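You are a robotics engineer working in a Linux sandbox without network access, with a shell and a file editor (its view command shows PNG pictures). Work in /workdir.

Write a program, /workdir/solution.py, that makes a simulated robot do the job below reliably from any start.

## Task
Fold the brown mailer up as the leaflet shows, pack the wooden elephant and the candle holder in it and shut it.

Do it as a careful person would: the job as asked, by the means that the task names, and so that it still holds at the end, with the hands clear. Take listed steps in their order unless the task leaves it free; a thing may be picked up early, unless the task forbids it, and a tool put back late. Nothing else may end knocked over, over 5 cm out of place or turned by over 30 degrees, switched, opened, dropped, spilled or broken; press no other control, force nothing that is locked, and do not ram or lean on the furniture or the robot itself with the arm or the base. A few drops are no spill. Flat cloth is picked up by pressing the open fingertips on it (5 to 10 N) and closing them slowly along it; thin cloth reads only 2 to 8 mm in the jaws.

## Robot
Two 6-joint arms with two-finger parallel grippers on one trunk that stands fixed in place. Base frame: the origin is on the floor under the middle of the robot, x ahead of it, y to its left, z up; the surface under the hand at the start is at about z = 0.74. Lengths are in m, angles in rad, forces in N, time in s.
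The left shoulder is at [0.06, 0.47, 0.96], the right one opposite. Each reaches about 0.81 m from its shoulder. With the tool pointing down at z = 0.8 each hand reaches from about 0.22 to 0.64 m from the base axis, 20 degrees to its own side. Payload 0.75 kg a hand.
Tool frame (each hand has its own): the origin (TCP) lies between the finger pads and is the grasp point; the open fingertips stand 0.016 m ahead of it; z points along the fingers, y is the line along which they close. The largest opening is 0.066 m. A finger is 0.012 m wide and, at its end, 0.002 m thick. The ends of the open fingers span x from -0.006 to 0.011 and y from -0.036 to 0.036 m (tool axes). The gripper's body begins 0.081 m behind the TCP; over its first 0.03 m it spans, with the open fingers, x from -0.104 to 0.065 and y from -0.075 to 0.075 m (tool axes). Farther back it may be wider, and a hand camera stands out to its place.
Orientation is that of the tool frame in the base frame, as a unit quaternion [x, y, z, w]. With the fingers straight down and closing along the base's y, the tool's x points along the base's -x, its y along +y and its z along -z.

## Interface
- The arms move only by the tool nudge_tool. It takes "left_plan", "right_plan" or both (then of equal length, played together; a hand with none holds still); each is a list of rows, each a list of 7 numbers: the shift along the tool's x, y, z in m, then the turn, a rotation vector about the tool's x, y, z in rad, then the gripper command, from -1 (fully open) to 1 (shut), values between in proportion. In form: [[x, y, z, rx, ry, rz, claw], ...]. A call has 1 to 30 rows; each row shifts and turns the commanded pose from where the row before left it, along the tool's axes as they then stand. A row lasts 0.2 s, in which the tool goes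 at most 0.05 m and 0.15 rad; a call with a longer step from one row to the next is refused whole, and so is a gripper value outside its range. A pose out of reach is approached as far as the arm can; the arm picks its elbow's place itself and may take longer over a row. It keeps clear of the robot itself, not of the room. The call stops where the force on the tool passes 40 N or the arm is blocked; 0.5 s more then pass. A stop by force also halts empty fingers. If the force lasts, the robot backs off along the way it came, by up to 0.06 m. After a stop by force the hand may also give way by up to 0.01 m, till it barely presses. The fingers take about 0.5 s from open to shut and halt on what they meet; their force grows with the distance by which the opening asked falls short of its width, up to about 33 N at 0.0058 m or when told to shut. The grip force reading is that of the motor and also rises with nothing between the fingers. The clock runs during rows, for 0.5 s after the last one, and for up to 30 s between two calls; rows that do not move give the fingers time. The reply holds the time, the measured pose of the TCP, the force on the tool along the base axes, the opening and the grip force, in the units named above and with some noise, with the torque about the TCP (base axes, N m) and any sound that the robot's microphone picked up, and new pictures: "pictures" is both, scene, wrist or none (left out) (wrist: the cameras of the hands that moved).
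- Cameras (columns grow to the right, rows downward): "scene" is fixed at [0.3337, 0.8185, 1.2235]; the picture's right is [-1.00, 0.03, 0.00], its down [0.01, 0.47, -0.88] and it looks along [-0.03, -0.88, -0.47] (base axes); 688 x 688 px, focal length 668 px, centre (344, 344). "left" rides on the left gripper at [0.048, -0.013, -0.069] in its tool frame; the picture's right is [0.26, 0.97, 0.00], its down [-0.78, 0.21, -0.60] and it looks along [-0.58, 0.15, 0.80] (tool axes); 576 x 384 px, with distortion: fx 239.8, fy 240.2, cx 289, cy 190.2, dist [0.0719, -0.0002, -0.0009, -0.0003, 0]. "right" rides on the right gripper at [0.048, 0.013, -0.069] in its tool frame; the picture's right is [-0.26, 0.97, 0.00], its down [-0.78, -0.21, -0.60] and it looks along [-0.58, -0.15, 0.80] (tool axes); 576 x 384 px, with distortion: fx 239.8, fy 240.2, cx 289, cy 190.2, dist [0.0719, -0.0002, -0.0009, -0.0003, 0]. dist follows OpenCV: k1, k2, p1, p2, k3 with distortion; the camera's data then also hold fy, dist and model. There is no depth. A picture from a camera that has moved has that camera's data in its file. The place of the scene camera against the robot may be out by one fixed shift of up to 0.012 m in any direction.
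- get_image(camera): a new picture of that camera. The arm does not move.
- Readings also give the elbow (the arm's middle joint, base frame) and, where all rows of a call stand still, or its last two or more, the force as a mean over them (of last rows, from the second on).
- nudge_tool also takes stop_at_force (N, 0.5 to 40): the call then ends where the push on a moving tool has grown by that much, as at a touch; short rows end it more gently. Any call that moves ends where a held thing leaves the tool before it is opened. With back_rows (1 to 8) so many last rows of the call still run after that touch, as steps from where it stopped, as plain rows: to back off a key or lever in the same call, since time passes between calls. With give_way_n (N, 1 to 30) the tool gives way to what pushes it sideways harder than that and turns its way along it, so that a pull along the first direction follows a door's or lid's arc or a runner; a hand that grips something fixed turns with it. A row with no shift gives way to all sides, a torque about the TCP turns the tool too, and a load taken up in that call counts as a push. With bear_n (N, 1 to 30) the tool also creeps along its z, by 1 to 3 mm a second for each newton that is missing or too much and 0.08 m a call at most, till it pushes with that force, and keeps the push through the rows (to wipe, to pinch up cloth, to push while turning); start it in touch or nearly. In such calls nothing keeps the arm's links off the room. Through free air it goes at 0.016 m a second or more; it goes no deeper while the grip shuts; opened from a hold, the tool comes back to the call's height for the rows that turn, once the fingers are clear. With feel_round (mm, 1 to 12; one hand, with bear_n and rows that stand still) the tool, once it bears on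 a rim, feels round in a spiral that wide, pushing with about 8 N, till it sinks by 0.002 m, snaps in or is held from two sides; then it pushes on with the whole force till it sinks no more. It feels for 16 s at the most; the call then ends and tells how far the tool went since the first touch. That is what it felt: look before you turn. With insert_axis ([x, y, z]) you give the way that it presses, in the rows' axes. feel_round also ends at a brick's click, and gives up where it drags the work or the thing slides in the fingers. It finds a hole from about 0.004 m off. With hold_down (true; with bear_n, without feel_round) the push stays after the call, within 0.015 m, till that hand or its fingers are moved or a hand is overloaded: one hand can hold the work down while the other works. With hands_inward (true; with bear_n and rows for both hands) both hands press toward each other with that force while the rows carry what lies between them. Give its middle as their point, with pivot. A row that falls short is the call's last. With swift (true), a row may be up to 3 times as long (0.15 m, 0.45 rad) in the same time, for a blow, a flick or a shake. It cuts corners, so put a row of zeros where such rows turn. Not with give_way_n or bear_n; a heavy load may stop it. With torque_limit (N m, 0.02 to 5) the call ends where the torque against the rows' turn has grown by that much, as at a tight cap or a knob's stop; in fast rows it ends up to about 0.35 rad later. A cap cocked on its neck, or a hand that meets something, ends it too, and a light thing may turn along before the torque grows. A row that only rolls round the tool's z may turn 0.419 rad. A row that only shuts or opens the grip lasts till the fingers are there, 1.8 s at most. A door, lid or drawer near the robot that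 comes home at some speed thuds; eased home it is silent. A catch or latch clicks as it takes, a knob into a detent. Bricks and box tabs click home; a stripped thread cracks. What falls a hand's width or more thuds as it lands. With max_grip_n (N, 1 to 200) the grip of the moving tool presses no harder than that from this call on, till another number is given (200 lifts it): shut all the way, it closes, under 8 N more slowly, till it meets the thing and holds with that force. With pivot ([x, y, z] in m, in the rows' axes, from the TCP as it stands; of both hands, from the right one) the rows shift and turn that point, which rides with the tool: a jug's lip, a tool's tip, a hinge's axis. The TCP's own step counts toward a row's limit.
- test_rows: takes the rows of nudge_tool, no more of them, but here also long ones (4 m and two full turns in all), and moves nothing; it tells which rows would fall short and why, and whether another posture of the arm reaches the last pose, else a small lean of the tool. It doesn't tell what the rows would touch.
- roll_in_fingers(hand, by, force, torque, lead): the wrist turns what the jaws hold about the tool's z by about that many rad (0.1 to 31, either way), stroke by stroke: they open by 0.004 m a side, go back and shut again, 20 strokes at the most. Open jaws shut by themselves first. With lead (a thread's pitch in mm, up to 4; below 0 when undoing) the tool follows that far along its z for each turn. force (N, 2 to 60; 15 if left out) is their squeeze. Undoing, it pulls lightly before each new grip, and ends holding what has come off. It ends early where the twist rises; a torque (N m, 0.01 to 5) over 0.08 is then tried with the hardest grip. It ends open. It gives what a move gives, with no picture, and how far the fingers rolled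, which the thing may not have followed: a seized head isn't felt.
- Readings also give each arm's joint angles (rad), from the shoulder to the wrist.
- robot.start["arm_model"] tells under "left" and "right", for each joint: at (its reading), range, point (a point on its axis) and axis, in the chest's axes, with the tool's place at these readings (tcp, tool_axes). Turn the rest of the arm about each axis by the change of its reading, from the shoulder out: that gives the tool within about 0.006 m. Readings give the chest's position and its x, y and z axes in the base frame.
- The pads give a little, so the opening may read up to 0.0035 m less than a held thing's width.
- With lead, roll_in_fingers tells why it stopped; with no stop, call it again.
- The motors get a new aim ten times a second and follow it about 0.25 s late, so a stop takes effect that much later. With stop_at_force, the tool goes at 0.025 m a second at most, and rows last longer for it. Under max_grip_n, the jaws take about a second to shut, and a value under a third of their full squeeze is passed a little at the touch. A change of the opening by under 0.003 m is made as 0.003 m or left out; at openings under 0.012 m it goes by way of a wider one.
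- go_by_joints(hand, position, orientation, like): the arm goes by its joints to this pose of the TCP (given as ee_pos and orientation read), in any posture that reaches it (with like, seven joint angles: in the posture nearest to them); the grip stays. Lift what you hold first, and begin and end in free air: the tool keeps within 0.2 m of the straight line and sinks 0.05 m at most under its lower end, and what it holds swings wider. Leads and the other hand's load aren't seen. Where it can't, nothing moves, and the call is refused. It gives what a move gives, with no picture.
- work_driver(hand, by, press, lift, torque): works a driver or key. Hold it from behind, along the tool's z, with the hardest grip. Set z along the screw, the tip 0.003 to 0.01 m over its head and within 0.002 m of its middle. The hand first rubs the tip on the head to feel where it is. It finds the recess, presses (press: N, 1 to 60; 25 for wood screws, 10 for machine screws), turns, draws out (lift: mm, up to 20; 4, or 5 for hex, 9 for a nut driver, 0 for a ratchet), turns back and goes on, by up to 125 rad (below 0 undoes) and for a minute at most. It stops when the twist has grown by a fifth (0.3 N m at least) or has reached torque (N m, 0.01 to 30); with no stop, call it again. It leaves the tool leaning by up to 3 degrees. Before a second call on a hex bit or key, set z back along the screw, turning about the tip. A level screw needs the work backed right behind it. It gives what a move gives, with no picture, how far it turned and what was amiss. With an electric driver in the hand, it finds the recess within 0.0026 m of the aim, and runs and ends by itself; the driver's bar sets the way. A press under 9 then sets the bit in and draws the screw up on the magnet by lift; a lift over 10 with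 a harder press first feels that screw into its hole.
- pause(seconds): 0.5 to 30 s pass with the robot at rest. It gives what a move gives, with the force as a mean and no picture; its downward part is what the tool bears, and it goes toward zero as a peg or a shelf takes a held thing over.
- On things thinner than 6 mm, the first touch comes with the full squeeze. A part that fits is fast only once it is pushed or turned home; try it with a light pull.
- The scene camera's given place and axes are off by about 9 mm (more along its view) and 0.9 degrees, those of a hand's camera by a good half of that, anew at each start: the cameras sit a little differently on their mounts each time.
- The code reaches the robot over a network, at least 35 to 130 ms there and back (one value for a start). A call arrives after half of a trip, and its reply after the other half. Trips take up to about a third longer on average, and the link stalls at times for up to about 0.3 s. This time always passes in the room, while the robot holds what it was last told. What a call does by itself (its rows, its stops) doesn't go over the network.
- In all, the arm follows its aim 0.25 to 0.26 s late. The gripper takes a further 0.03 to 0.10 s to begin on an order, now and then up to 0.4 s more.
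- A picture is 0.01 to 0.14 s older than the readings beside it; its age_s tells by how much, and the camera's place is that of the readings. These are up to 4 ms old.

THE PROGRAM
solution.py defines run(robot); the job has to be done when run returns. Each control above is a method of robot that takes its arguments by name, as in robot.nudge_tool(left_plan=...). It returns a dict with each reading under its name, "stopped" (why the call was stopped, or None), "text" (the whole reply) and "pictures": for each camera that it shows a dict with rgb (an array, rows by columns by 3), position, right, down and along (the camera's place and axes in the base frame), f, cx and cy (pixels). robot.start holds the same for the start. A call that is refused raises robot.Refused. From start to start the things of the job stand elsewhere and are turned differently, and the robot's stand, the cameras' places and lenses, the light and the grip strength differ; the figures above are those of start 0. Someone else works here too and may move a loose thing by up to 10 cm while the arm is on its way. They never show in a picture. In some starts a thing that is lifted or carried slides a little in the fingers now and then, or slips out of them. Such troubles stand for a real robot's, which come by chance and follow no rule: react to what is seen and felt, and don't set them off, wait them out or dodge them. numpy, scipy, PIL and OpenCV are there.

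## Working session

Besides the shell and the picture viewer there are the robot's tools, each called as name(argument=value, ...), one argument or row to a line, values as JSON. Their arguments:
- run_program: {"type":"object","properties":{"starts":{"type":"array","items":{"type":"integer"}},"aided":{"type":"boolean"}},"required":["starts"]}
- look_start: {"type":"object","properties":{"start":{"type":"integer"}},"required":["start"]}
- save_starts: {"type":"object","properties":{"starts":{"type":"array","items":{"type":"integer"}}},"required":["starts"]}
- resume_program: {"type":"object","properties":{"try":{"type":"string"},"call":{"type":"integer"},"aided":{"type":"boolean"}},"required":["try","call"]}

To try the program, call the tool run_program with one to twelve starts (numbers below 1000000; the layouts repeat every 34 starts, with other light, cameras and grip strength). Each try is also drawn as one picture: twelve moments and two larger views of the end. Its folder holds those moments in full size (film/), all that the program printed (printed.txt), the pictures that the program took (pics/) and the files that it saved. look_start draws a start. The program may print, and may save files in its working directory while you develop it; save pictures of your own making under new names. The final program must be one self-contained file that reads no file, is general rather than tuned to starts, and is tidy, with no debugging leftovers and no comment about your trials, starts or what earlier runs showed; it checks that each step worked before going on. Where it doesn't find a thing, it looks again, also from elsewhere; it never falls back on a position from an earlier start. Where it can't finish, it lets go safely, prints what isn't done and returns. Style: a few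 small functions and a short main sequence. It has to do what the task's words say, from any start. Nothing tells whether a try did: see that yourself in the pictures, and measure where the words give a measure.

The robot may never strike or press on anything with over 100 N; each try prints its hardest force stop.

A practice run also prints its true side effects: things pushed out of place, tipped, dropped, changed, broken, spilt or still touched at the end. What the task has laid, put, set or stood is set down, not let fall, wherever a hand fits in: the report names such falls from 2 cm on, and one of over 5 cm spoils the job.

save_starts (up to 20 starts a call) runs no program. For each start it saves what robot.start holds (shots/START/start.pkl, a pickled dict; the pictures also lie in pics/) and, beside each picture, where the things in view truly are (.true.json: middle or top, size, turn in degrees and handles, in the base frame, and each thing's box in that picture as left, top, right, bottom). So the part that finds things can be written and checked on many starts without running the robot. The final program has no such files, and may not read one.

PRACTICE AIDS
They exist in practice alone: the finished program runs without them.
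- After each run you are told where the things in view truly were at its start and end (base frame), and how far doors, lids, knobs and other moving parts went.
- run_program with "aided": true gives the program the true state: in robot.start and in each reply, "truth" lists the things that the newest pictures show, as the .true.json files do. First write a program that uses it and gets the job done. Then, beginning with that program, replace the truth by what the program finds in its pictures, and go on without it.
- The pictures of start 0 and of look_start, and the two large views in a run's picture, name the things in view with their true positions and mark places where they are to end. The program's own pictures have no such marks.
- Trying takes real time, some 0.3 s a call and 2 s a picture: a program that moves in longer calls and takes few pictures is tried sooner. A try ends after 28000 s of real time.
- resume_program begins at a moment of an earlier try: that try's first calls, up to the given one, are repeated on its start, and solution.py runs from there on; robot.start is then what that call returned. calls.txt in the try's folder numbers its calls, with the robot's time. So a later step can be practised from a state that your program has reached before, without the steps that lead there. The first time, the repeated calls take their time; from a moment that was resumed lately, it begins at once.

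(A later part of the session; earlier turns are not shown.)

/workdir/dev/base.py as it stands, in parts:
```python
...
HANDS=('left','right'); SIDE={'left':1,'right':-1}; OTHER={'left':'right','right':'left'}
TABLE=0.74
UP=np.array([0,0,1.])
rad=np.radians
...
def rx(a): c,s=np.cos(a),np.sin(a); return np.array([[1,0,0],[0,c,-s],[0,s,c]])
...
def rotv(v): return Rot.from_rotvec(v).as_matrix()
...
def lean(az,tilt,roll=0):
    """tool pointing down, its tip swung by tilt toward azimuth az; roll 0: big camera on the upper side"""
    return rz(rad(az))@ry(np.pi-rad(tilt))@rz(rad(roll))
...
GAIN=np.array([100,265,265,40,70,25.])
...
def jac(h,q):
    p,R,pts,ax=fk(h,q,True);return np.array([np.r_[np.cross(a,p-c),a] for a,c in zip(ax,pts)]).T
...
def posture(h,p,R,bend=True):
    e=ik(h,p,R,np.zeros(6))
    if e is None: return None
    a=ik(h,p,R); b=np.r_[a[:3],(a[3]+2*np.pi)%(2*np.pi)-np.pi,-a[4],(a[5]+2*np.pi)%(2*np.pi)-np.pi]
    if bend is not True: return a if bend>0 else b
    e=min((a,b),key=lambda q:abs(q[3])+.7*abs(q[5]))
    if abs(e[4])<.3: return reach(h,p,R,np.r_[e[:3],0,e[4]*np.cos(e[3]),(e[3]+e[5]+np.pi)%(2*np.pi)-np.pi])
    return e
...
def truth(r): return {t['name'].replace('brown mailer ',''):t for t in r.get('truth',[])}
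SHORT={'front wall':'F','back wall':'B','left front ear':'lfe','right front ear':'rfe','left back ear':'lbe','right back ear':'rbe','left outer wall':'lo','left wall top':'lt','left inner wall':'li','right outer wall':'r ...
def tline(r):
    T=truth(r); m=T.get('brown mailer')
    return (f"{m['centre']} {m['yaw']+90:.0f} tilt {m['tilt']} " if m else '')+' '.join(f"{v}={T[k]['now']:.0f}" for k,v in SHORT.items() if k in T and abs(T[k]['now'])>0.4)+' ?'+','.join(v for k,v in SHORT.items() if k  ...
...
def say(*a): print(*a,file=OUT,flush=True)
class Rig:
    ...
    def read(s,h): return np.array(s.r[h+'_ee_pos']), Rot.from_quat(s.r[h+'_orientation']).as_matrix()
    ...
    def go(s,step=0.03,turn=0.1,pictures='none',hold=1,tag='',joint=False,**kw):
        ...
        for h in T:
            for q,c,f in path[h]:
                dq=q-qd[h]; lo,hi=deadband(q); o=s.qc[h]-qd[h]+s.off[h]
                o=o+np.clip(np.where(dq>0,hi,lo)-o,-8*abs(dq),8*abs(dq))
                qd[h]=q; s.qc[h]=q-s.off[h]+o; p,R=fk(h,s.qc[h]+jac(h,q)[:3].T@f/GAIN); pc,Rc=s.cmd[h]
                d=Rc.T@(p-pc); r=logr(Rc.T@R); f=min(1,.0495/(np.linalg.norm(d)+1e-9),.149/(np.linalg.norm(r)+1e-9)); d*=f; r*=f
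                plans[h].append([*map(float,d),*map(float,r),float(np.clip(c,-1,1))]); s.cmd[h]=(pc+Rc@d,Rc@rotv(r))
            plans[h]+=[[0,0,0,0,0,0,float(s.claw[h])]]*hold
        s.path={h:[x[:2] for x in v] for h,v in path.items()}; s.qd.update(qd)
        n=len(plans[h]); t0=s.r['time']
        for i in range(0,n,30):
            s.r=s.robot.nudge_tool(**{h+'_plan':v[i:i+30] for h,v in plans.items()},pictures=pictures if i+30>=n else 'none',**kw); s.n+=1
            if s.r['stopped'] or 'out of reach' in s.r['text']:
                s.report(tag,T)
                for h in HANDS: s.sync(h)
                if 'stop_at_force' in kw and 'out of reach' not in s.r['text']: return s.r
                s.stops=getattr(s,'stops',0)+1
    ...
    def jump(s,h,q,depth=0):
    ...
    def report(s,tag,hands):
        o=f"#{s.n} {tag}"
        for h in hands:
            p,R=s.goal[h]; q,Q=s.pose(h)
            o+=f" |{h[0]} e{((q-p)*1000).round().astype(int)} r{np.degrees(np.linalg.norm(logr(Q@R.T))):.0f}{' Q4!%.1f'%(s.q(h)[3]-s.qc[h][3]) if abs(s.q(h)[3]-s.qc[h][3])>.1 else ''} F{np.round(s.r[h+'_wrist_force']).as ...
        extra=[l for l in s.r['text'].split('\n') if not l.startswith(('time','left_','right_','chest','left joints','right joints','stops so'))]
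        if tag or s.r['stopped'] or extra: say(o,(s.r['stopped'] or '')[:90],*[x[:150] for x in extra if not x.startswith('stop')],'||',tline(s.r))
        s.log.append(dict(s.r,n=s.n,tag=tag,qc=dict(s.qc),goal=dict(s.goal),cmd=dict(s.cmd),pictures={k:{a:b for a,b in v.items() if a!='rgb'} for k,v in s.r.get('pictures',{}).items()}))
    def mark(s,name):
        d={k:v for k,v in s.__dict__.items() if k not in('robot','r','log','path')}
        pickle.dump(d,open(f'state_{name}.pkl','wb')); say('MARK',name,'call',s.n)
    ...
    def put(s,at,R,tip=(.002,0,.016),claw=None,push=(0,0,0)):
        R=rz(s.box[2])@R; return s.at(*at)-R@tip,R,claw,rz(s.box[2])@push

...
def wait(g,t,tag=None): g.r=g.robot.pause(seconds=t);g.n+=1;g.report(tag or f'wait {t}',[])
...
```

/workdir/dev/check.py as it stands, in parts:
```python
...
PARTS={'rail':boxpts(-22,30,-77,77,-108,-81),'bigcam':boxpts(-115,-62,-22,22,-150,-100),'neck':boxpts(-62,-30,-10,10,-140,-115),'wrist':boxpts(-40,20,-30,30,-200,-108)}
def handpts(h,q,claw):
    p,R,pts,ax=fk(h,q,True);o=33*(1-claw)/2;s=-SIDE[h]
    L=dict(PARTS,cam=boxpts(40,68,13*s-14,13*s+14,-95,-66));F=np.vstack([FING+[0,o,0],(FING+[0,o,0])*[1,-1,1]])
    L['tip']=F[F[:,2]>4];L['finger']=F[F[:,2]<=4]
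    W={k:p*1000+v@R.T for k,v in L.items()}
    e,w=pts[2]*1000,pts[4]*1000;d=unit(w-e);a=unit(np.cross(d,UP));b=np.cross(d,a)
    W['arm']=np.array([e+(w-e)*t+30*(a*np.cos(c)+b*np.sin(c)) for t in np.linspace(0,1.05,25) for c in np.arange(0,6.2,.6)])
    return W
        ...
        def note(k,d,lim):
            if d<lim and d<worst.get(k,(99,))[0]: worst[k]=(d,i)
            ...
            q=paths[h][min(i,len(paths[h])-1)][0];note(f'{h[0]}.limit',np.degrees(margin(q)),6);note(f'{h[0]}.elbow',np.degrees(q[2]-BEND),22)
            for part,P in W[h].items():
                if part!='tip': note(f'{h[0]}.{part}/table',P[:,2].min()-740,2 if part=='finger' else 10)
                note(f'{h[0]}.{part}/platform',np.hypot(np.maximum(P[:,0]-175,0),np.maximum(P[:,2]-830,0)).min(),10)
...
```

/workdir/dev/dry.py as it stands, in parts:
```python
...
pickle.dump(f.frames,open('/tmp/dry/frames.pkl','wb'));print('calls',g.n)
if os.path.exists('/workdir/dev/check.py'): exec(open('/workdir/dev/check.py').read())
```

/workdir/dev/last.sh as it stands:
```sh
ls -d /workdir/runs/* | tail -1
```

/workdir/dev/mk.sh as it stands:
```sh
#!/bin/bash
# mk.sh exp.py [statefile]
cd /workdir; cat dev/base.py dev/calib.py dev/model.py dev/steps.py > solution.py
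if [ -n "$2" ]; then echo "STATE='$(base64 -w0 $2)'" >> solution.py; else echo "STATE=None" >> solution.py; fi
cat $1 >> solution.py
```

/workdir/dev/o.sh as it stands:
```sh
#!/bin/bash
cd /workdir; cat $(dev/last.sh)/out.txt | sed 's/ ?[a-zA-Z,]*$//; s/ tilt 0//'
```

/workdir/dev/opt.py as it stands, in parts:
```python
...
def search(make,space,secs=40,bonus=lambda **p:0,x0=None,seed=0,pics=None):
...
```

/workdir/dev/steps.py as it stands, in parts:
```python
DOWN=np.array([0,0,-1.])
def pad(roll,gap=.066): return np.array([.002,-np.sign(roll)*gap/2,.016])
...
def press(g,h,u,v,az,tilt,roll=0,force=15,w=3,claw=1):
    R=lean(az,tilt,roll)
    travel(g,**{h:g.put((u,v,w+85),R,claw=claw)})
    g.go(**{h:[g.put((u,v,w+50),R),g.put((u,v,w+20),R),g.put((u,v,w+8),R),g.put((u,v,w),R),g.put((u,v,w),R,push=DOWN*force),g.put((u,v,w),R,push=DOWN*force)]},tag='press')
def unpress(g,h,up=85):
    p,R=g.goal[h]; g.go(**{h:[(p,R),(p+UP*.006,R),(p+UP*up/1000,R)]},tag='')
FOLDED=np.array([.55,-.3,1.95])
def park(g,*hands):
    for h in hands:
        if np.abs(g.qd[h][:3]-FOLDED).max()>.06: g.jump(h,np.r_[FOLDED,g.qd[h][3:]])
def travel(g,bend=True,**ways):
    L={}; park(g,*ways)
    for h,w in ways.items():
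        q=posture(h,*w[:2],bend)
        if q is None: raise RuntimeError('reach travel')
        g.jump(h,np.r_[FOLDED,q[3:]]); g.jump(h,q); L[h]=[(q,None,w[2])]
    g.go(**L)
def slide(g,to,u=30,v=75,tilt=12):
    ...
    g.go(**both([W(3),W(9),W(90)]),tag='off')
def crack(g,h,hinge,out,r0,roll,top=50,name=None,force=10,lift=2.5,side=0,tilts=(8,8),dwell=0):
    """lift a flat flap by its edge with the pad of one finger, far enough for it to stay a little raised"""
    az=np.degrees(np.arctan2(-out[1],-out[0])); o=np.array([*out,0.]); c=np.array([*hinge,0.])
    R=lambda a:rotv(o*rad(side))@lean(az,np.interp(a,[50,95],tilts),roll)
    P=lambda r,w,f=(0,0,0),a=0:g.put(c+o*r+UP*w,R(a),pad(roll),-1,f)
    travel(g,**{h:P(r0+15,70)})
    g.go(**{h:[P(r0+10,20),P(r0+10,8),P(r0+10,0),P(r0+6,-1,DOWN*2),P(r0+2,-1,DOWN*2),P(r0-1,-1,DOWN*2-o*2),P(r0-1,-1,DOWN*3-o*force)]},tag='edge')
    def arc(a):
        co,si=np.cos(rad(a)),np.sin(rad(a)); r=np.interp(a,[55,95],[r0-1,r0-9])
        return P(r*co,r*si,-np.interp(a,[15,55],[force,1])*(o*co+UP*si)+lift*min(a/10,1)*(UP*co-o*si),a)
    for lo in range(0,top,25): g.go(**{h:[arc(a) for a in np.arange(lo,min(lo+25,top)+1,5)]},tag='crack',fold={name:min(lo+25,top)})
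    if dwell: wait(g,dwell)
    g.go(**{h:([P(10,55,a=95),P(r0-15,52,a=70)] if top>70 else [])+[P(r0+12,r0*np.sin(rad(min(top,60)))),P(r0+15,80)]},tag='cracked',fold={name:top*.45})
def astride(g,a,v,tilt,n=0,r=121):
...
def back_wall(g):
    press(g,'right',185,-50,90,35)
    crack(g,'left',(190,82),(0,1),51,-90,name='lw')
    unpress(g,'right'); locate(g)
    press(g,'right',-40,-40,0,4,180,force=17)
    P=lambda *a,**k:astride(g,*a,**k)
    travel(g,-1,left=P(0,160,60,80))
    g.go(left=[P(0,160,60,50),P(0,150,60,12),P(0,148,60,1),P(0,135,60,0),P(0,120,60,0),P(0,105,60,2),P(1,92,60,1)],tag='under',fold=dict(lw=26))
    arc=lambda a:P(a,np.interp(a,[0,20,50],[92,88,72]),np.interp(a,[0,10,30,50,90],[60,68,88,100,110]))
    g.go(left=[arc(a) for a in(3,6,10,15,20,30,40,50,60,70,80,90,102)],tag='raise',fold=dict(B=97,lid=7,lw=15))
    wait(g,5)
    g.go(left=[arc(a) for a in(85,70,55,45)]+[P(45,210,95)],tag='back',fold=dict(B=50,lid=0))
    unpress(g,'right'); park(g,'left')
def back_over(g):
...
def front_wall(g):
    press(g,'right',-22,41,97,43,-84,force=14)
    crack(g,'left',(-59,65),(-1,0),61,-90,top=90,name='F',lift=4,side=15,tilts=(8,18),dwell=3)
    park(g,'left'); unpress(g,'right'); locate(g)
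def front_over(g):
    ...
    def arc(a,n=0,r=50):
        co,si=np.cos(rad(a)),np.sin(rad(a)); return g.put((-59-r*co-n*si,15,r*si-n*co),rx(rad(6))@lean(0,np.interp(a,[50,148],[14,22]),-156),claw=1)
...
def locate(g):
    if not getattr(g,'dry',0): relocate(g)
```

```bash
cd /workdir; dev/o.sh
```

```text
#24 down |l e[0 2 1] r0 F[ 2 -2  3] w66  || [0.315, -0.041, 0.741] 3 
#25 grip |l e[-2  2  0] r0 F[ 4 -1  7] w43  || [0.315, -0.041, 0.741] 3 
#26 lift |l e[-2 -1  0] r0 F[-1  1 -6] w43  || [0.315, -0.041, 0.741] 3 
#27 lower |l e[2 0 2] r0 F[4 0 5] w43  || [0.315, -0.041, 0.741] 3 
#29 placed |l e[ 0  1 -1] r0 F[-1  2 -8] w66  || [0.315, -0.041, 0.741] 3 
#35 down |r e[1 0 0] r0 F[2 2 4] w66  || [0.315, -0.041, 0.741] 3 
#36 grip |r e[ 1 -1 -1] r0 F[1 1 4] w52  || [0.315, -0.041, 0.741] 3 
#37 lift |r e[-1 -1 -1] r0 F[-1  0 -7] w51  || [0.315, -0.041, 0.741] 3 
#38 lower |r e[2 0 2] r1 F[2 1 4] w51  || [0.315, -0.041, 0.741] 3 
#40 placed |r e[0 1 1] r1 F[ 0 -1 -8] w66  || [0.315, -0.041, 0.741] 3 
#47 grab |l e[-1  0  0] r0 F[-1  2 14] w0 |r e[-1  0  2] r0 F[ 3  1 19] w0  || [0.315, -0.041, 0.742] 3 
#48 slide |l e[1 1 1] r0 F[ 7 -4  2] w0 |r e[ 4 -5  2] r1 F[8 3 4] w0  || [0.257, -0.006, 0.742] 0 
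#49 off |l e[-1  1 -1] r0 F[-1  2 -6] w0 |r e[-2  1 -1] r1 F[-1  0 -7] w0  || [0.257, -0.005, 0.742] 0 
MARK p1 call 50
#55 press |r e[0 1 4] r1 F[-10  -8  24] w0  || [0.257, -0.005, 0.742] 0 
#59 edge |l e[-1  2 -1] r1 F[-12  28  10] w66  || [0.257, -0.005, 0.742] 0 
#60 crack |l e[ 0 -1  5] r1 F[-5 17  1] w66  || [0.258, -0.005, 0.742] 0 lw=32
#61 crack |l e[-5 -8  3] r1 F[-12  11   1] w66  || [0.258, -0.005, 0.742] 0 lw=23
#62 cracked |l e[1 0 1] r0 F[-2  1 -5] w66  || [0.258, -0.005, 0.742] 0 lw=23
#68 press |r e[0 0 1] r0 F[ 1  4 17] w0  right hand out of reach, approached as far as the arm can: row 6 (row 6: the arm would meet the robot's body; short by 0.015 m and 0.035 rad) || [0.259, -0.004, 0.741] 0 lw=23
RuntimeError('stopped') ['run166', 'main379', 'back_wall320', 'press278', 'go127']
```

```bash
cd /workdir; cat > dev/e5.py <<'E'
import re
def main(g):
    for h in HANDS: g.jump(h,np.r_[FOLDED,g.qd[h][3:]])
    h='left';D=[]
    for name,R in dict(bigin=lean(180,0),bigout=lean(0,0),rail=lean(0,0,-90),rail8=lean(0,8,-90),side=rx(rad(15))@lean(0,8,-90),over=lean(0,14,-156),t45=lean(-90,45),t45r=lean(-97,43,84),t60=lean(-90,60,-90)).items():
        p=np.array([.42,.05,.9]);travel(g,left=(p,R,-1));o=[]
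        for z in(.003,.035,.07):
            pc,Rc=g.cmd[h];t=np.array([.32,.05,TABLE+z])-R@[.002,0,.016]
            rows=[[*map(float,Rc.T@(t-pc)),0,0,0,-1]]+[[*map(float,Rc.T@[-.005,0,0]),0,0,0,-1]]*29
            txt=g.robot.test_rows(left_plan=rows)['text'];m=re.search(r'rows? (\d+)',txt)
            k=int(m.group(1)) if m else 99;o.append(round(.32-.005*(k-2),3));D.append((name,t-[.005*(k-2),0,0],R))
        say(name,o,txt[:150].replace('\n','|') if name=='bigin' else '')
    pickle.dump(D,open('D.pkl','wb'))
E
dev/mk.sh dev/e5.py runs/006_start5/state_cal.pkl
```

```text
(no output)
```

resume_program(
  try="006_start5",
  call=17,
)

```text
start 5: the program ran to its end; ended at 141 s after 64 calls; force stops 0; side effects: none; picture: runs/028_start5/film.png
truly, at the start (base frame, m): brown mailer middle [0.315, -0.041, 0.741], turned -87.0 degrees; wooden elephant middle [0.385, 0.263, 0.748], turned -159.0 degrees; brown mailer inside top [0.319, -0.04, 0.743], turned -87.0 degrees; candle holder middle [0.342, -0.339, 0.75], turned -90.0 degrees; brown mailer right inner wall middle [0.325, -0.231, 0.741], turned to 0.0 degrees (shut 90.0, open 0.0); brown mailer right wall top middle [0.323, -0.198, 0.741], turned to 0.0 degrees (shut 90.0, open 0.0); brown mailer right back ear middle [0.409, -0.152, 0.741], turned to 0.0 degrees (shut 90.0, open 0.0); brown mailer right outer wall middle [0.321, -0.164, 0.741], turned to -0.0 degrees (shut 90.0, open 0.0); brown mailer right lid wing middle [0.498, -0.136, 0.741], turned to 0.0 degrees (shut 90.0, open 0.0); brown mailer right front ear middle [0.233, -0.161, 0.741], turned to -0.0 degrees (shut 90.0, open 0.0); brown mailer left outer wall middle [0.308, 0.083, 0.741], turned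 to -0.0 degrees (shut 90.0, open 0.0); brown mailer left wall top middle [0.306, 0.117, 0.741], turned to 0.0 degrees (shut 90.0, open 0.0); brown mailer left front ear middle [0.22, 0.071, 0.741], turned to -0.0 degrees (shut 90.0, open 0.0); brown mailer left inner wall middle [0.304, 0.15, 0.741], turned to 0.0 degrees (shut 90.0, open 0.0); brown mailer back wall middle [0.404, -0.036, 0.741], turned to -0.0 degrees (shut 90.0, open 0.0); brown mailer left back ear middle [0.397, 0.08, 0.741], turned to 0.0 degrees (shut 90.0, open 0.0)
truly, at the end (base frame, m): brown mailer middle [0.315, -0.041, 0.741], turned -87.0 degrees; wooden elephant middle [0.385, 0.263, 0.748], turned -159.0 degrees; brown mailer inside top [0.319, -0.04, 0.743], turned -87.0 degrees; candle holder middle [0.342, -0.339, 0.75], turned -90.0 degrees; brown mailer left back ear middle [0.397, 0.08, 0.741], turned to 0.0 degrees (shut 90.0, open 0.0); brown mailer left lid wing middle [0.487, 0.073, 0.741], turned to 0.0 degrees (shut 90.0, open 0.0); brown mailer back wall middle [0.404, -0.036, 0.741], turned to -0.0 degrees (shut 90.0, open 0.0); brown mailer left outer wall middle [0.308, 0.083, 0.741], turned to -0.0 degrees (shut 90.0, open 0.0); brown mailer lid middle [0.492, -0.031, 0.741], turned to -0.0 degrees (shut 90.0, open 0.0); brown mailer left wall top middle [0.306, 0.117, 0.741], turned to 0.0 degrees (shut 90.0, open 0.0); brown mailer left inner wall middle [0.304, 0.15, 0.741], turned to 0.0 degrees (shut 90.0, open 0.0); brown mailer tuck flap middle [0.576, -0.027, 0.741], turned to -0.0 degrees (shut 90.0, open 0.0); brown mailer left front ear middle [0.22, 0.071, 0.741], turned to -0.0 degrees (shut 90.0, open 0.0); brown mailer right back ear middle [0.409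, -0.152, 0.741], turned to 0.0 degrees (shut 90.0, open 0.0); brown mailer right lid wing middle [0.498, -0.136, 0.741], turned to 0.0 degrees (shut 90.0, open 0.0); brown mailer front wall middle [0.225, -0.045, 0.741], turned to 0.0 degrees (shut 90.0, open 0.0)
truly, parts that move: brown mailer right inner wall turns from 90 (shut) to 0 (open) degrees: 0 at the start, 0 to 0 on the way, 0 at the end; brown mailer right wall top turns from 90 (shut) to 0 (open) degrees: 0 at the start, 0 to 0 on the way, 0 at the end; brown mailer right back ear turns from 90 (shut) to 0 (open) degrees: 0 at the start, 0 to 0 on the way, 0 at the end; brown mailer right outer wall turns from 90 (shut) to 0 (open) degrees: -0 at the start, -0 to -0 on the way, -0 at the end; brown mailer right lid wing turns from 90 (shut) to 0 (open) degrees: 0 at the start, 0 to 0 on the way, 0 at the end; brown mailer right front ear turns from 90 (shut) to 0 (open) degrees: -0 at the start, -0 to -0 on the way, -0 at the end; brown mailer left outer wall turns from 90 (shut) to 0 (open) degrees: -0 at the start, -0 to -0 on the way, -0 at the end; brown mailer left wall top turns from 90 (shut) to 0 (open) degrees: 0 at the start, 0 to 0 on the way, 0 at the end
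```

```bash
cd /workdir; dev/o.sh; cat > /tmp/o2.py <<E
exec(open('/workdir/dev/opt.py').read())
for n,p,R in pickle.load(open('$(dev/last.sh)/D.pkl','rb')):
    q=posture('left',p,R)
    if q is None: continue
    W=handpts('left',q,-1);print(n,p.round(3),sorted([(int(np.hypot(np.maximum(P[:,0]-175,0),np.maximum(P[:,2]-830,0)).min()),k) for k,P in W.items()])[:2])
E
python /tmp/o2.py
```

```text
bigin [0.205, 0.2, 0.19] left hand would fall short: row 28, 29, 30 (row 28: the arm would meet the robot's body; short by 0.005 m and 0.0 rad; no clear posture reaches the la
bigout [0.23, 0.2, 0.19] 
rail [0.245, 0.235, 0.22] 
rail8 [0.265, 0.245, 0.23] 
side [0.26, 0.245, 0.23] 
over [0.305, 0.24, 0.215] 
t45 [0.25, 0.25, 0.235] 
t45r [0.29, 0.21, 0.205] 
t60 [0.24, 0.24, 0.205] 
bigin [0.203 0.05  0.759] [(0, 'finger'), (11, 'rail')]
bigin [0.198 0.05  0.791] [(1, 'finger'), (15, 'tip')]
bigin [0.188 0.05  0.826] [(2, 'finger'), (5, 'tip')]
bigout [0.232 0.05  0.759] [(0, 'cam'), (27, 'finger')]
bigout [0.202 0.05  0.791] [(7, 'finger'), (16, 'tip')]
bigout [0.192 0.05  0.826] [(5, 'finger'), (6, 'tip')]
rail [0.245 0.052 0.759] [(10, 'finger'), (10, 'rail')]
rail [0.235 0.052 0.791] [(3, 'finger'), (21, 'tip')]
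rail [0.22  0.052 0.826] [(1, 'finger'), (6, 'tip')]
rail8 [0.263 0.052 0.759] [(0, 'rail'), (17, 'finger')]
rail8 [0.243 0.052 0.791] [(3, 'finger'), (30, 'rail')]
rail8 [0.228 0.052 0.826] [(5, 'finger'), (15, 'tip')]
side [0.258 0.048 0.759] [(0, 'rail'), (12, 'finger')]
side [0.243 0.048 0.791] [(0, 'finger'), (20, 'rail')]
side [0.228 0.048 0.826] [(3, 'finger'), (15, 'tip')]
over [0.299 0.051 0.758] [(0, 'bigcam'), (45, 'neck')]
over [0.234 0.051 0.79 ] [(0, 'finger'), (26, 'rail')]
over [0.209 0.051 0.825] [(0, 'finger'), (14, 'tip')]
t45 [0.25  0.06  0.756] [(0, 'rail'), (14, 'finger')]
t45 [0.25  0.06  0.788] [(0, 'rail'), (15, 'finger')]
t45 [0.235 0.06  0.823] [(7, 'finger'), (21, 'tip')]
t45r [0.289 0.061 0.755] [(7, 'bigcam'), (62, 'neck')]
t45r [0.209 0.061 0.787] [(10, 'finger'), (17, 'rail')]
t45r [0.204 0.061 0.822] [(5, 'finger'), (12, 'rail')]
t60 [0.242 0.064 0.751] [(0, 'cam'), (37, 'finger')]
t60 [0.242 0.064 0.783] [(0, 'cam'), (37, 'finger')]
t60 [0.207 0.064 0.818] [(2, 'finger'), (2, 'rail')]
```

```bash
cd /workdir; python - <<'E'
s=open('dev/steps.py').read()
s=s.replace("press(g,'right',-40,-40,0,4,180,force=17)","press(g,'right',-28,-40,180,2,force=17)").replace("70,80,90,102)],tag='raise',fold=dict(B=97","70,80,90,97)],tag='raise',fold=dict(B=90")
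s=s.replace("r=np.interp(a,[55,95],[r0-1,r0-9])","r=np.interp(a,[15,50,95],[r0-1,r0-3,r0-9])").replace("-np.interp(a,[15,55],[force,1])","-np.interp(a,[15,45,65],[force,force*.7,1])").replace("lift=2.5","lift=1.5").replace("lift=4","lift=3")
open('dev/steps.py','w').write(s)
s=open('dev/base.py').read()
s=s.replace("s.path={h:[x[:2] for x in v] for h,v in path.items()}","s.path=path")
open('dev/base.py','w').write(s)
s=open('dev/check.py').read()
s=s.replace("def handpts(h,q,claw):","def handpts(h,q,claw,f=None):")
s=s.replace("            for part,P in W[h].items():\n                if part!='tip'","            w=paths[h][min(i,len(paths[h])-1)]\n            if len(w)>2 and np.any(w[2]):\n                for part,P in handpts(h,q+jac(h,q)[:3].T@w[2]/GAIN,w[1]).items(): note(f'{h[0]}.{part}/cmdplat',np.hypot(np.maximum(P[:,0]-175,0),np.maximum(P[:,2]-830,0)).min(),10)\n            for part,P in W[h].items():\n                if part!='tip'")
open('dev/check.py','w').write(s)
E
cat > dev/e4.py <<'E'
def main(g):
    back_wall(g); locate(g)
    slide(g,np.array([.39,0,0]),u=25,v=120); locate(g); park(g,'left')
    g.mark('p2')
    back_over(g); locate(g)
    g.mark('p3')
    front_wall(g); g.mark('p4')
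    front_over(g); locate(g); g.mark('p5')
E
dev/mk.sh dev/e4.py runs/027_start5/state_p1.pkl; python dev/dry.py
```

```text
calls 135
22 under (8) l.finger/table=0@4 l.finger/lw=1@7
23 raise (26) l.finger/lid=1@22 l.finger/lw=0@22
44  (15) l.rail/leaflet=-6@14
46 up (14) l.finger/lid=1@13 l.finger/lw=0@13
63 crack (6) hands=16@5
64 crack (6) l.finger/F=1@5
78 up (10) l.finger/F=0@6
```

resume_program(
  try="027_start5",
  call=50,
  aided=true,
)

```text
start 5: the program ran to its end; ended at 303 s after 79 calls; force stops 0; side effects: gift box right inner is still touched; picture: runs/029_start5/film.png
truly, at the start (base frame, m): brown mailer middle [0.315, -0.041, 0.741], turned -87.0 degrees; wooden elephant middle [0.385, 0.263, 0.748], turned -159.0 degrees; brown mailer inside top [0.319, -0.04, 0.743], turned -87.0 degrees; candle holder middle [0.342, -0.339, 0.75], turned -90.0 degrees; brown mailer right inner wall middle [0.325, -0.231, 0.741], turned to 0.0 degrees (shut 90.0, open 0.0); brown mailer right wall top middle [0.323, -0.198, 0.741], turned to 0.0 degrees (shut 90.0, open 0.0); brown mailer right back ear middle [0.409, -0.152, 0.741], turned to 0.0 degrees (shut 90.0, open 0.0); brown mailer right outer wall middle [0.321, -0.164, 0.741], turned to -0.0 degrees (shut 90.0, open 0.0); brown mailer right lid wing middle [0.498, -0.136, 0.741], turned to 0.0 degrees (shut 90.0, open 0.0); brown mailer right front ear middle [0.233, -0.161, 0.741], turned to -0.0 degrees (shut 90.0, open 0.0); brown mailer left outer wall middle [0.308, 0.083, 0.741], turned to -0.0 degrees (shut 90.0, open 0.0); brown mailer left wall top middle [0.306, 0.117, 0.741], turned to 0.0 degrees (shut 90.0, open 0.0); brown mailer left front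 ear middle [0.22, 0.071, 0.741], turned to -0.0 degrees (shut 90.0, open 0.0); brown mailer left inner wall middle [0.304, 0.15, 0.741], turned to 0.0 degrees (shut 90.0, open 0.0); brown mailer back wall middle [0.404, -0.036, 0.741], turned to -0.0 degrees (shut 90.0, open 0.0); brown mailer left back ear middle [0.397, 0.08, 0.741], turned to 0.0 degrees (shut 90.0, open 0.0)
truly, at the end (base frame, m): brown mailer middle [0.383, 0.0, 0.742], turned -93.0 degrees; wooden elephant middle [0.265, 0.448, 0.748], turned -160.0 degrees; brown mailer inside top [0.387, 0.0, 0.743], turned -93.0 degrees; candle holder middle [0.264, -0.451, 0.75], turned -90.0 degrees; brown mailer right wall top middle [0.376, -0.158, 0.741], turned to -0.2 degrees (shut 90.0, open 0.0); brown mailer right inner wall middle [0.374, -0.191, 0.741], turned to 0.2 degrees (shut 90.0, open 0.0); brown mailer front wall middle [0.294, 0.004, 0.742], turned to 0.1 degrees (shut 90.0, open 0.0); brown mailer right outer wall middle [0.377, -0.124, 0.742], turned to -0.0 degrees (shut 90.0, open 0.0); brown mailer right back ear middle [0.442, -0.119, 0.77], turned to -1.1 degrees (shut 90.0, open 0.0); brown mailer left front ear middle [0.3, 0.12, 0.742], turned to 0.0 degrees (shut 90.0, open 0.0); brown mailer right front ear middle [0.29, -0.112, 0.742], turned to 0.2 degrees (shut 90.0, open 0.0); brown mailer right lid wing middle [0.452, -0.108, 0.86], turned to 0.1 degrees (shut 90.0, open 0.0); brown mailer left outer wall middle [0.388, 0.124, 0.742], turned to 0.0 degrees (shut 90.0, open 0.0); brown mailer back wall middle [0.447, -0.003, 0.772], turned to 80.5 degrees (shut 90.0, open 0.0); brown mailer left wall top middle [0.39, 0.158, 0.742], turned to 0.2 degrees (shut 90.0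, open 0.0); brown mailer lid middle [0.457, -0.003, 0.859], turned to 4.7 degrees (shut 90.0, open 0.0)
truly, parts that move: brown mailer right inner wall turns from 90 (shut) to 0 (open) degrees: 0 at the start, 0 to 0.2 on the way, 0.2 at the end; brown mailer right wall top turns from 90 (shut) to 0 (open) degrees: 0 at the start, -0.2 to 0.6 on the way, -0.2 at the end; brown mailer right back ear turns from 90 (shut) to 0 (open) degrees: 0 at the start, -7.9 to 0 on the way, -1.1 at the end; brown mailer right outer wall turns from 90 (shut) to 0 (open) degrees: -0 at the start, -0.1 to 0.2 on the way, -0 at the end; brown mailer right lid wing turns from 90 (shut) to 0 (open) degrees: 0 at the start, 0 to 0.1 on the way, 0.1 at the end; brown mailer right front ear turns from 90 (shut) to 0 (open) degrees: -0 at the start, -0 to 0.2 on the way, 0.2 at the end; brown mailer left outer wall turns from 90 (shut) to 0 (open) degrees: -0 at the start, -0 to -0 on the way, 0 at the end; brown mailer left wall top turns from 90 (shut) to 0 (open) degrees: 0 at the start, 0 to 0.2 on the way, 0.2 at the end
```

```bash
cd /workdir; dev/o.sh
```

```text
#55 press |r e[0 0 5] r1 F[-6 -6 23] w0  || [0.257, -0.004, 0.742] 0 
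#59 edge |l e[-1  1 -1] r0 F[-14  29  11] w66  || [0.257, -0.004, 0.742] 0 
#60 crack |l e[-1  2  0] r1 F[-5 20  0] w66  || [0.258, -0.004, 0.742] 0 lw=26
#61 crack |l e[-1 -1  5] r0 F[-11  19  11] w66  || [0.258, -0.004, 0.742] 0 lw=56
#62 cracked |l e[ 1 -2  3] r0 F[ 1 -1 -5] w66  || [0.258, -0.004, 0.742] 0 lw=26
#68 press |r e[-1  0  1] r0 F[ 2  3 26] w0  || [0.258, -0.004, 0.741] 0 lw=26
#73 under |l e[-2  0 -1] r0 F[-8  5  4] w66  || [0.258, -0.004, 0.741] 0 lw=26
#74 raise |l e[10  6 -3] r2 F[  9   7 -10] w66  || [0.265, -0.009, 0.742] -5 B=94 lid=5 lw=59
#75 wait 5  || [0.265, -0.009, 0.742] -5 B=95 lid=4 lw=59
#76 back |l e[ 0 -1  1] r0 F[ 7 -2 -8] w66  || [0.265, -0.009, 0.741] -6 B=48 lw=32
#85 grab |l e[-1 -1  1] r1 F[ 1 -1 16] w0 |r e[0 0 2] r0 F[ 2  0 21] w0  || [0.265, -0.009, 0.741] -6 B=48 lw=32
#86 slide |l e[-8 -1  0] r1 F[-15   7  16] w0 |r e[-8  1  2] r1 F[-14  -7  20] w0  || [0.374, 0.0, 0.742] 0 B=43 lw=32
#87 off |l e[0 2 1] r0 F[-2  2 -5] w0 |r e[1 1 0] r0 F[-1  0 -5] w0  || [0.377, 0.001, 0.741] 0 B=43 lw=32
MARK p2 call 88
#93 press |r e[ 3 -2  5] r1 F[-7 -5 27] w66  || [0.378, 0.001, 0.742] 0 B=43 lid=-0
#97 up |l e[2 0 5] r1 F[11 -4 -5] w66  || [0.378, 0.001, 0.742] 0 rt=0 lid=4 lw=32
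#98 over |l e[ 3 -2  8] r1 F[ 8 -3  0] w66  || [0.378, 0.001, 0.742] 0 lbe=-4 rbe=-4 rt=0 lid=17 lw=32
#99 wait 10  || [0.378, 0.001, 0.742] 0 lbe=-8 rbe=-8 rt=1 lid=15 lw=32
#100 back |l e[0 1 0] r0 F[-8  4  6] w66  || [0.378, 0.001, 0.742] 0 B=82 lbe=-1 rbe=-1 rt=1 lid=5 lw=32
#101 out |l e[0 0 2] r1 F[10 -3 -7] w66  || [0.378, 0.001, 0.742] 0 B=82 lbe=-1 rbe=-1 rt=1 lw=32
MARK p3 call 104
#108 press |r e[-1  0  1] r1 F[-5 -9 20] w0  || [0.378, 0.001, 0.741] 0 B=82 lbe=-1 rbe=-1 lid=5 lw=32
#112 edge |l e[9 4 2] r1 F[-13   7   9] w66  || [0.383, 0.0, 0.741] -2 B=81 lbe=-1 rbe=-1 lid=5 lw=32
#113 crack |l e[19  6  3] r2 F[-2  2 -6] w66  || [0.383, 0.0, 0.741] -3 B=81 lbe=-1 rbe=-1 lid=5 lw=32
#114 crack |l e[11  6  0] r1 F[-2  2 -6] w66  || [0.383, 0.0, 0.741] -3 B=81 lbe=-1 rbe=-1 lid=5 lw=32
#115 crack |l e[7 4 2] r1 F[ 0  1 -4] w66  || [0.383, 0.0, 0.741] -3 B=81 lbe=-1 rbe=-1 lid=5 lw=32
#116 crack |l e[7 2 1] r1 F[-5  6  2] w66  || [0.383, 0.0, 0.741] -3 B=81 lbe=-1 rbe=-1 lid=5 lw=32
#117 wait 3  || [0.383, 0.0, 0.741] -3 B=81 lbe=-1 rbe=-1 lid=5 lw=32
#118 cracked |l e[-2  0  0] r1 F[ 0  2 -5] w66  || [0.383, 0.0, 0.741] -3 B=81 lbe=-1 rbe=-1 lid=5 lw=32
MARK p4 call 120
#125 press |r e[-1  0  1] r0 F[ 0 -1 24] w66  || [0.383, 0.0, 0.742] -3 B=80 lbe=-1 rbe=-1 lid=5 lw=32
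#129 up |l e[-61   3 -44] r4 F[-4  7 10] w0  left hand out of reach, approached as far as the arm can: row 3 (row 3: the arm would meet the robot's body; short by 0.013 m and 0.017 rad) || [0.383, 0.0, 0.742] -3 B=80 rbe=-1 lid=5
RuntimeError('stopped') ['run166', 'main381', 'front_over350', 'go127']
```

```bash
cd /workdir; python - <<'E'
s=open('dev/steps.py').read()
s=s.replace("def unpress(","""def braced(g,h,ways,share=.7,**kw):
    o=OTHER[h]; down=g.push[o]*UP
    return g.go(**{h:ways,o:[(*g.goal[o],None,down-share*np.array(w[3])*[1,1,0]) for w in ways]},**kw)
def unpress(""")
s=s.replace("g.go(**{h:[P(r0+10,20),P(r0+10,8),P(r0+10,0),P(r0+6,-1,DOWN*2),P(r0+2,-1,DOWN*2),P(r0-1,-1,DOWN*2-o*2),P(r0-1,-1,DOWN*3-o*force)]},tag='edge')","braced(g,h,[P(r0+10,20),P(r0+10,8),P(r0+10,0),P(r0+6,-1,DOWN*2),P(r0+2,-1,DOWN*2),P(r0-1,-1,DOWN*2-o*2),P(r0-1,-1,DOWN*3-o*force/2),P(r0-1,-1,DOWN*3-o*force)],tag='edge')")
s=s.replace("g.go(**{h:[arc(a) for a in np.arange(lo,min(lo+25,top)+1,5)]},tag='crack'","braced(g,h,[arc(a) for a in np.arange(lo,min(lo+25,top)+1,5)],tag='crack'")
s=s.replace("g.go(**{h:([P(10,55,a=95),P(r0-15,52,a=70)] if top>70 else [])+[P(r0+12,r0*np.sin(rad(min(top,60)))),P(r0+15,80)]},tag","braced(g,h,([P(10,55,a=95),P(r0-15,52,a=70)] if top>70 else [])+[P(r0+12,r0*np.sin(rad(min(top,60)))),P(r0+15,80)],tag")
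a=s.index("    arc=lambda a:P(a,np.interp(a,[0,20,50]");b=s.index("    wait(g,5)")
s=s[:a]+"""    tilt=lambda a:np.interp(a,[0,10,30,50,90],[60,68,88,100,110]); arc=lambda a:P(a,70,tilt(a))
    g.go(left=[P(a,92,tilt(a)) for a in(3,6,10,15,20,30,40,48)],tag='raise',fold=dict(B=42))
    g.go(left=[P(a,92,tilt(a)) for a in(35,20,12)]+[arc(12)],tag='deep',fold=dict(B=17))
    g.go(left=[arc(a) for a in(20,30,40,50,60,70,80,90,97)],tag='raise',fold=dict(B=90,lid=7))
"""+s[b:]
s=s.replace("97,43,-84,force=14","97,43,-84,force=18").replace("top=50,name","top=45,name")
open('dev/steps.py','w').write(s)
E
dev/mk.sh dev/e4.py runs/027_start5/state_p1.pkl; python dev/dry.py
```

```text
calls 137
22 under (8) l.finger/table=0@4 l.finger/lw=1@7
23 raise (15) l.finger/lw=0@14
25 raise (21) l.finger/lid=1@16 l.finger/lw=0@18
27 back (16) l.finger/lid=0@0
46  (15) l.rail/leaflet=-6@14
48 up (14) l.finger/lw=0@2 l.finger/lid=1@13
65 crack (6) hands=16@5
66 crack (6) l.finger/F=1@5
80 up (10) l.finger/F=0@6
```

resume_program(
  try="027_start5",
  call=50,
  aided=true,
)

```text
start 5: the program ran to its end; ended at 308 s after 81 calls; force stops 0; side effects: gift box right inner is still touched; picture: runs/030_start5/film.png
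truly, at the start (base frame, m): brown mailer middle [0.315, -0.041, 0.741], turned -87.0 degrees; wooden elephant middle [0.385, 0.263, 0.748], turned -159.0 degrees; brown mailer inside top [0.319, -0.04, 0.743], turned -87.0 degrees; candle holder middle [0.342, -0.339, 0.75], turned -90.0 degrees; brown mailer right inner wall middle [0.325, -0.231, 0.741], turned to 0.0 degrees (shut 90.0, open 0.0); brown mailer right wall top middle [0.323, -0.198, 0.741], turned to 0.0 degrees (shut 90.0, open 0.0); brown mailer right back ear middle [0.409, -0.152, 0.741], turned to 0.0 degrees (shut 90.0, open 0.0); brown mailer right outer wall middle [0.321, -0.164, 0.741], turned to -0.0 degrees (shut 90.0, open 0.0); brown mailer right lid wing middle [0.498, -0.136, 0.741], turned to 0.0 degrees (shut 90.0, open 0.0); brown mailer right front ear middle [0.233, -0.161, 0.741], turned to -0.0 degrees (shut 90.0, open 0.0); brown mailer left outer wall middle [0.308, 0.083, 0.741], turned to -0.0 degrees (shut 90.0, open 0.0); brown mailer left wall top middle [0.306, 0.117, 0.741], turned to 0.0 degrees (shut 90.0, open 0.0); brown mailer left front ear middle [0.22, 0.071, 0.741], turned to -0.0 degrees (shut 90.0, open 0.0); brown mailer left inner wall middle [0.304, 0.15, 0.741], turned to 0.0 degrees (shut 90.0, open 0.0); brown mailer back wall middle [0.404, -0.036, 0.741], turned to -0.0 degrees (shut 90.0, open 0.0); brown mailer left back ear middle [0.397, 0.08, 0.741], turned to 0.0 degrees (shut 90.0, open 0.0)
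truly, at the end (base frame, m): brown mailer middle [0.378, 0.004, 0.742], turned -90.0 degrees; wooden elephant middle [0.265, 0.448, 0.748], turned -160.0 degrees; brown mailer inside top [0.382, 0.004, 0.743], turned -90.0 degrees; candle holder middle [0.264, -0.451, 0.75], turned -90.0 degrees; brown mailer right wall top middle [0.378, -0.154, 0.741], turned to -0.2 degrees (shut 90.0, open 0.0); brown mailer right inner wall middle [0.377, -0.187, 0.741], turned to 0.3 degrees (shut 90.0, open 0.0); brown mailer front wall middle [0.289, 0.004, 0.742], turned to 0.0 degrees (shut 90.0, open 0.0); brown mailer right outer wall middle [0.378, -0.12, 0.742], turned to -0.0 degrees (shut 90.0, open 0.0); brown mailer right back ear middle [0.442, -0.113, 0.77], turned to -1.1 degrees (shut 90.0, open 0.0); brown mailer left front ear middle [0.291, 0.12, 0.742], turned to 0.0 degrees (shut 90.0, open 0.0); brown mailer right front ear middle [0.29, -0.112, 0.742], turned to 0.2 degrees (shut 90.0, open 0.0); brown mailer right lid wing middle [0.452, -0.101, 0.86], turned to 0.1 degrees (shut 90.0, open 0.0); brown mailer left outer wall middle [0.379, 0.128, 0.742], turned to 0.0 degrees (shut 90.0, open 0.0); brown mailer back wall middle [0.442, 0.004, 0.772], turned to 80.9 degrees (shut 90.0, open 0.0); brown mailer left wall top middle [0.379, 0.162, 0.742], turned to 0.2 degrees (shut 90.0, open 0.0); brown mailer lid middle [0.452, 0.004, 0.859], turned to 4.0 degrees (shut 90.0, open 0.0)
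truly, parts that move: brown mailer right inner wall turns from 90 (shut) to 0 (open) degrees: 0 at the start, 0 to 0.3 on the way, 0.3 at the end; brown mailer right wall top turns from 90 (shut) to 0 (open) degrees: 0 at the start, -0.2 to 0.6 on the way, -0.2 at the end; brown mailer right back ear turns from 90 (shut) to 0 (open) degrees: 0 at the start, -7.9 to 0 on the way, -1.1 at the end; brown mailer right outer wall turns from 90 (shut) to 0 (open) degrees: -0 at the start, -0.1 to -0 on the way, -0 at the end; brown mailer right lid wing turns from 90 (shut) to 0 (open) degrees: 0 at the start, 0 to 0.1 on the way, 0.1 at the end; brown mailer right front ear turns from 90 (shut) to 0 (open) degrees: -0 at the start, -0 to 0.2 on the way, 0.2 at the end; brown mailer left outer wall turns from 90 (shut) to 0 (open) degrees: -0 at the start, -0 to 0.1 on the way, 0 at the end; brown mailer left wall top turns from 90 (shut) to 0 (open) degrees: 0 at the start, 0 to 0.2 on the way, 0.2 at the end
```

```bash
cd /workdir; dev/o.sh
```

```text
#55 press |r e[0 1 4] r1 F[-9 -6 22] w0  || [0.257, -0.004, 0.742] 0 
#59 edge |l e[-1  2 -1] r1 F[-14  29  10] w66 |r e[1 1 4] r1 F[  0 -12  23] w0  || [0.257, -0.004, 0.742] 0 
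#60 crack |l e[-1  2  0] r1 F[-5 19  0] w66 |r e[1 2 4] r1 F[ -3 -13  24] w0  || [0.257, -0.004, 0.742] 0 lw=26
#61 crack |l e[-1  2  3] r0 F[-11  21   8] w66 |r e[1 2 4] r1 F[ -4 -11  23] w0  || [0.257, -0.004, 0.742] 0 lw=47
#62 cracked |l e[2 1 1] r0 F[-1  0 -6] w66 |r e[1 2 4] r1 F[-4 -3 23] w0  || [0.257, -0.004, 0.742] 0 lw=20
#68 press |r e[0 0 1] r0 F[ 2  4 26] w0  || [0.258, -0.004, 0.741] 0 lw=20
#73 under |l e[-2  1 -2] r0 F[-8  5  5] w66  || [0.258, -0.004, 0.741] 0 lw=23
#74 raise |l e[ 2  1 -1] r0 F[1 0 1] w66  || [0.258, -0.004, 0.741] 0 B=42 lid=7 lw=26
#75 deep |l e[-2 -1 -2] r0 F[-7  5  6] w66  || [0.258, -0.004, 0.741] 0 B=15 lid=0 lw=21
#76 raise |l e[2 0 1] r0 F[ 9 -4 -8] w66  || [0.258, -0.004, 0.741] 0 B=94 lid=7 lw=21
#77 wait 5  || [0.258, -0.004, 0.741] 0 B=95 lid=6 lw=21
#78 back |l e[1 0 1] r0 F[ 8 -2 -9] w66  || [0.258, -0.004, 0.741] 0 B=48 lw=21
#87 grab |l e[-1  0  1] r0 F[ 3 -2 19] w0 |r e[1 0 2] r0 F[ 3  1 20] w0  || [0.258, -0.004, 0.741] 0 B=48
#88 slide |l e[-7  0  0] r1 F[-15   9  17] w0 |r e[-7  2  2] r1 F[-14  -8  19] w0  || [0.374, 0.001, 0.742] 0 B=43
#89 off |l e[0 3 0] r0 F[-1  2 -6] w0 |r e[2 0 0] r0 F[ 0  0 -5] w0  || [0.377, 0.002, 0.742] 0 B=43 lw=21
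MARK p2 call 90
#95 press |r e[ 4 -2  5] r1 F[-4 -4 28] w66  || [0.377, 0.002, 0.742] 0 B=43 rt=0 lid=-0
#99 up |l e[3 0 3] r1 F[10 -3 -6] w66  || [0.377, 0.002, 0.742] 0 rt=1 lid=4 lw=21
#100 over |l e[ 4 -2  8] r1 F[ 7 -2  0] w66  || [0.377, 0.002, 0.742] 0 lbe=-4 rbe=-4 rt=1 lid=17 lw=21
#101 wait 10  || [0.377, 0.002, 0.742] 0 lbe=-8 rbe=-8 rt=1 lid=14 lw=21
#102 back |l e[ 0  0 -1] r0 F[-10   5   5] w66  || [0.377, 0.002, 0.742] 0 B=82 lbe=-1 rbe=-1 rt=1 lid=4 lw=21
#103 out |l e[ 1 -2  1] r1 F[10 -1 -8] w66  || [0.377, 0.002, 0.742] 0 B=82 lbe=-1 rbe=-1 rt=1 lw=21
MARK p3 call 106
#110 press |r e[-2 -1  1] r2 F[ -7 -10  24] w0  || [0.378, 0.002, 0.741] 0 B=81 lbe=-1 rbe=-1 lid=4 lw=21
#114 edge |l e[2 1 2] r0 F[-18   7  16] w66 |r e[-2 -1  1] r2 F[ 7 -8 22] w0  || [0.378, 0.002, 0.741] 0 B=81 lbe=-1 rbe=-1 lid=4 lw=21
#115 crack |l e[19  6  4] r2 F[-1  2 -6] w66 |r e[-2  0  2] r2 F[  3 -11  24] w0  || [0.378, 0.003, 0.741] 0 B=81 lbe=-1 rbe=-1 lid=4 lw=21
#116 crack |l e[10  6 -1] r1 F[-1  1 -5] w66 |r e[-2  0  2] r2 F[ 3 -7 22] w0  || [0.378, 0.003, 0.741] 0 B=81 lbe=-1 rbe=-1 lid=4 lw=21
#117 crack |l e[8 3 3] r1 F[-1  2 -5] w66 |r e[-2  0  1] r2 F[ 0 -8 24] w0  || [0.378, 0.003, 0.741] 0 B=81 lbe=-1 rbe=-1 lid=4 lw=21
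#118 crack |l e[6 4 1] r0 F[-4  6  2] w66 |r e[-2  0  1] r2 F[-2 -7 25] w0  || [0.378, 0.003, 0.741] 0 B=81 lbe=-1 rbe=-1 lid=4 lw=21
#119 wait 3  || [0.378, 0.003, 0.741] 0 B=81 lbe=-1 rbe=-1 lid=4 lw=21
#120 cracked |l e[-1  1  0] r0 F[ 0  0 -6] w66 |r e[-2  0  1] r2 F[-9 -9 24] w0  || [0.378, 0.003, 0.741] 0 B=81 lbe=-1 rbe=-1 lid=4 lw=21
MARK p4 call 122
#127 press |r e[-2 -1  2] r0 F[ 3  2 26] w66  || [0.378, 0.004, 0.742] 0 B=81 lbe=-1 rbe=-1 lid=4 lw=21
#131 up |l e[-60   0 -44] r4 F[-4 10 10] w0  left hand out of reach, approached as far as the arm can: row 3 (row 3: the arm would meet the robot's body; short by 0.015 m and 0.017 rad) || [0.378, 0.004, 0.742] 0 B=81 rbe=-1 lid=4
RuntimeError('stopped') ['run166', 'main386', 'front_over355', 'go127']
```

```bash
cd /workdir; cat > dev/e5.py <<'E'
def main(g):
    press(g,'right',-22,41,97,43,-84,force=18)
    h='left';o=np.array([-1,0,0.]);c=np.array([-59,65,0.]);r0=61
    for side,tilt,force in((15,8,10),(15,8,15),(5,8,10)):
        R=rotv(o*rad(side))@lean(0,tilt,-90)
        P=lambda r,w,f=(0,0,0),a=0:g.put(c+o*r+UP*w,R,pad(-90),-1,f)
        if force==10 and side==15: travel(g,left=P(r0+15,70))
        braced(g,h,[P(r0+10,20),P(r0+10,8),P(r0+10,0)],tag='t')
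        braced(g,h,[P(r0+6,-1,DOWN*2),P(r0+2,-1,DOWN*2),P(r0-1,-1,DOWN*2-o*2)],tag='near')
        braced(g,h,[P(r0-1,-1,DOWN*3-o*force/2),P(r0-1,-1,DOWN*3-o*force)],tag='edge',pictures='wrist')
        for a in(0,3,6,10):
            co,si=np.cos(rad(a)),np.sin(rad(a));braced(g,h,[P(60*co,60*si,-force*(o*co+UP*si)+3*min(a/10,1)*(UP*co-o*si))],tag=f'a{a}')
        braced(g,h,[P(r0+10,20)])
E
sed -i "s/'||',tline(s.r))/'||',brief(s))/" dev/base.py; cat >> dev/base.py <<'E'
def brief(s):
    t=tline(s.r).split(' ?')[0].replace(' tilt 0','').split(); seen=getattr(s,'seen',{}); k=[i for i,x in enumerate(t) if '=' in x]; k=k[0] if k else len(t)
    head=' '.join(t[:k]); now=dict(x.split('=') for x in t[k:]); T=truth(s.r); now.update({v:'0' for n,v in SHORT.items() if n in T and v not in now})
    o=([head] if head!=seen.get('head') else [])+[f'{a}={b}' for a,b in now.items() if abs(int(b)-int(seen.get(a,0)))>1]
    s.seen=dict(seen,head=head,**{a:b for a,b in now.items() if abs(int(b)-int(seen.get(a,0)))>1}); return ' '.join(o)
E
dev/mk.sh dev/e5.py runs/030_start5/state_p3.pkl
```

```text
(no output)
```

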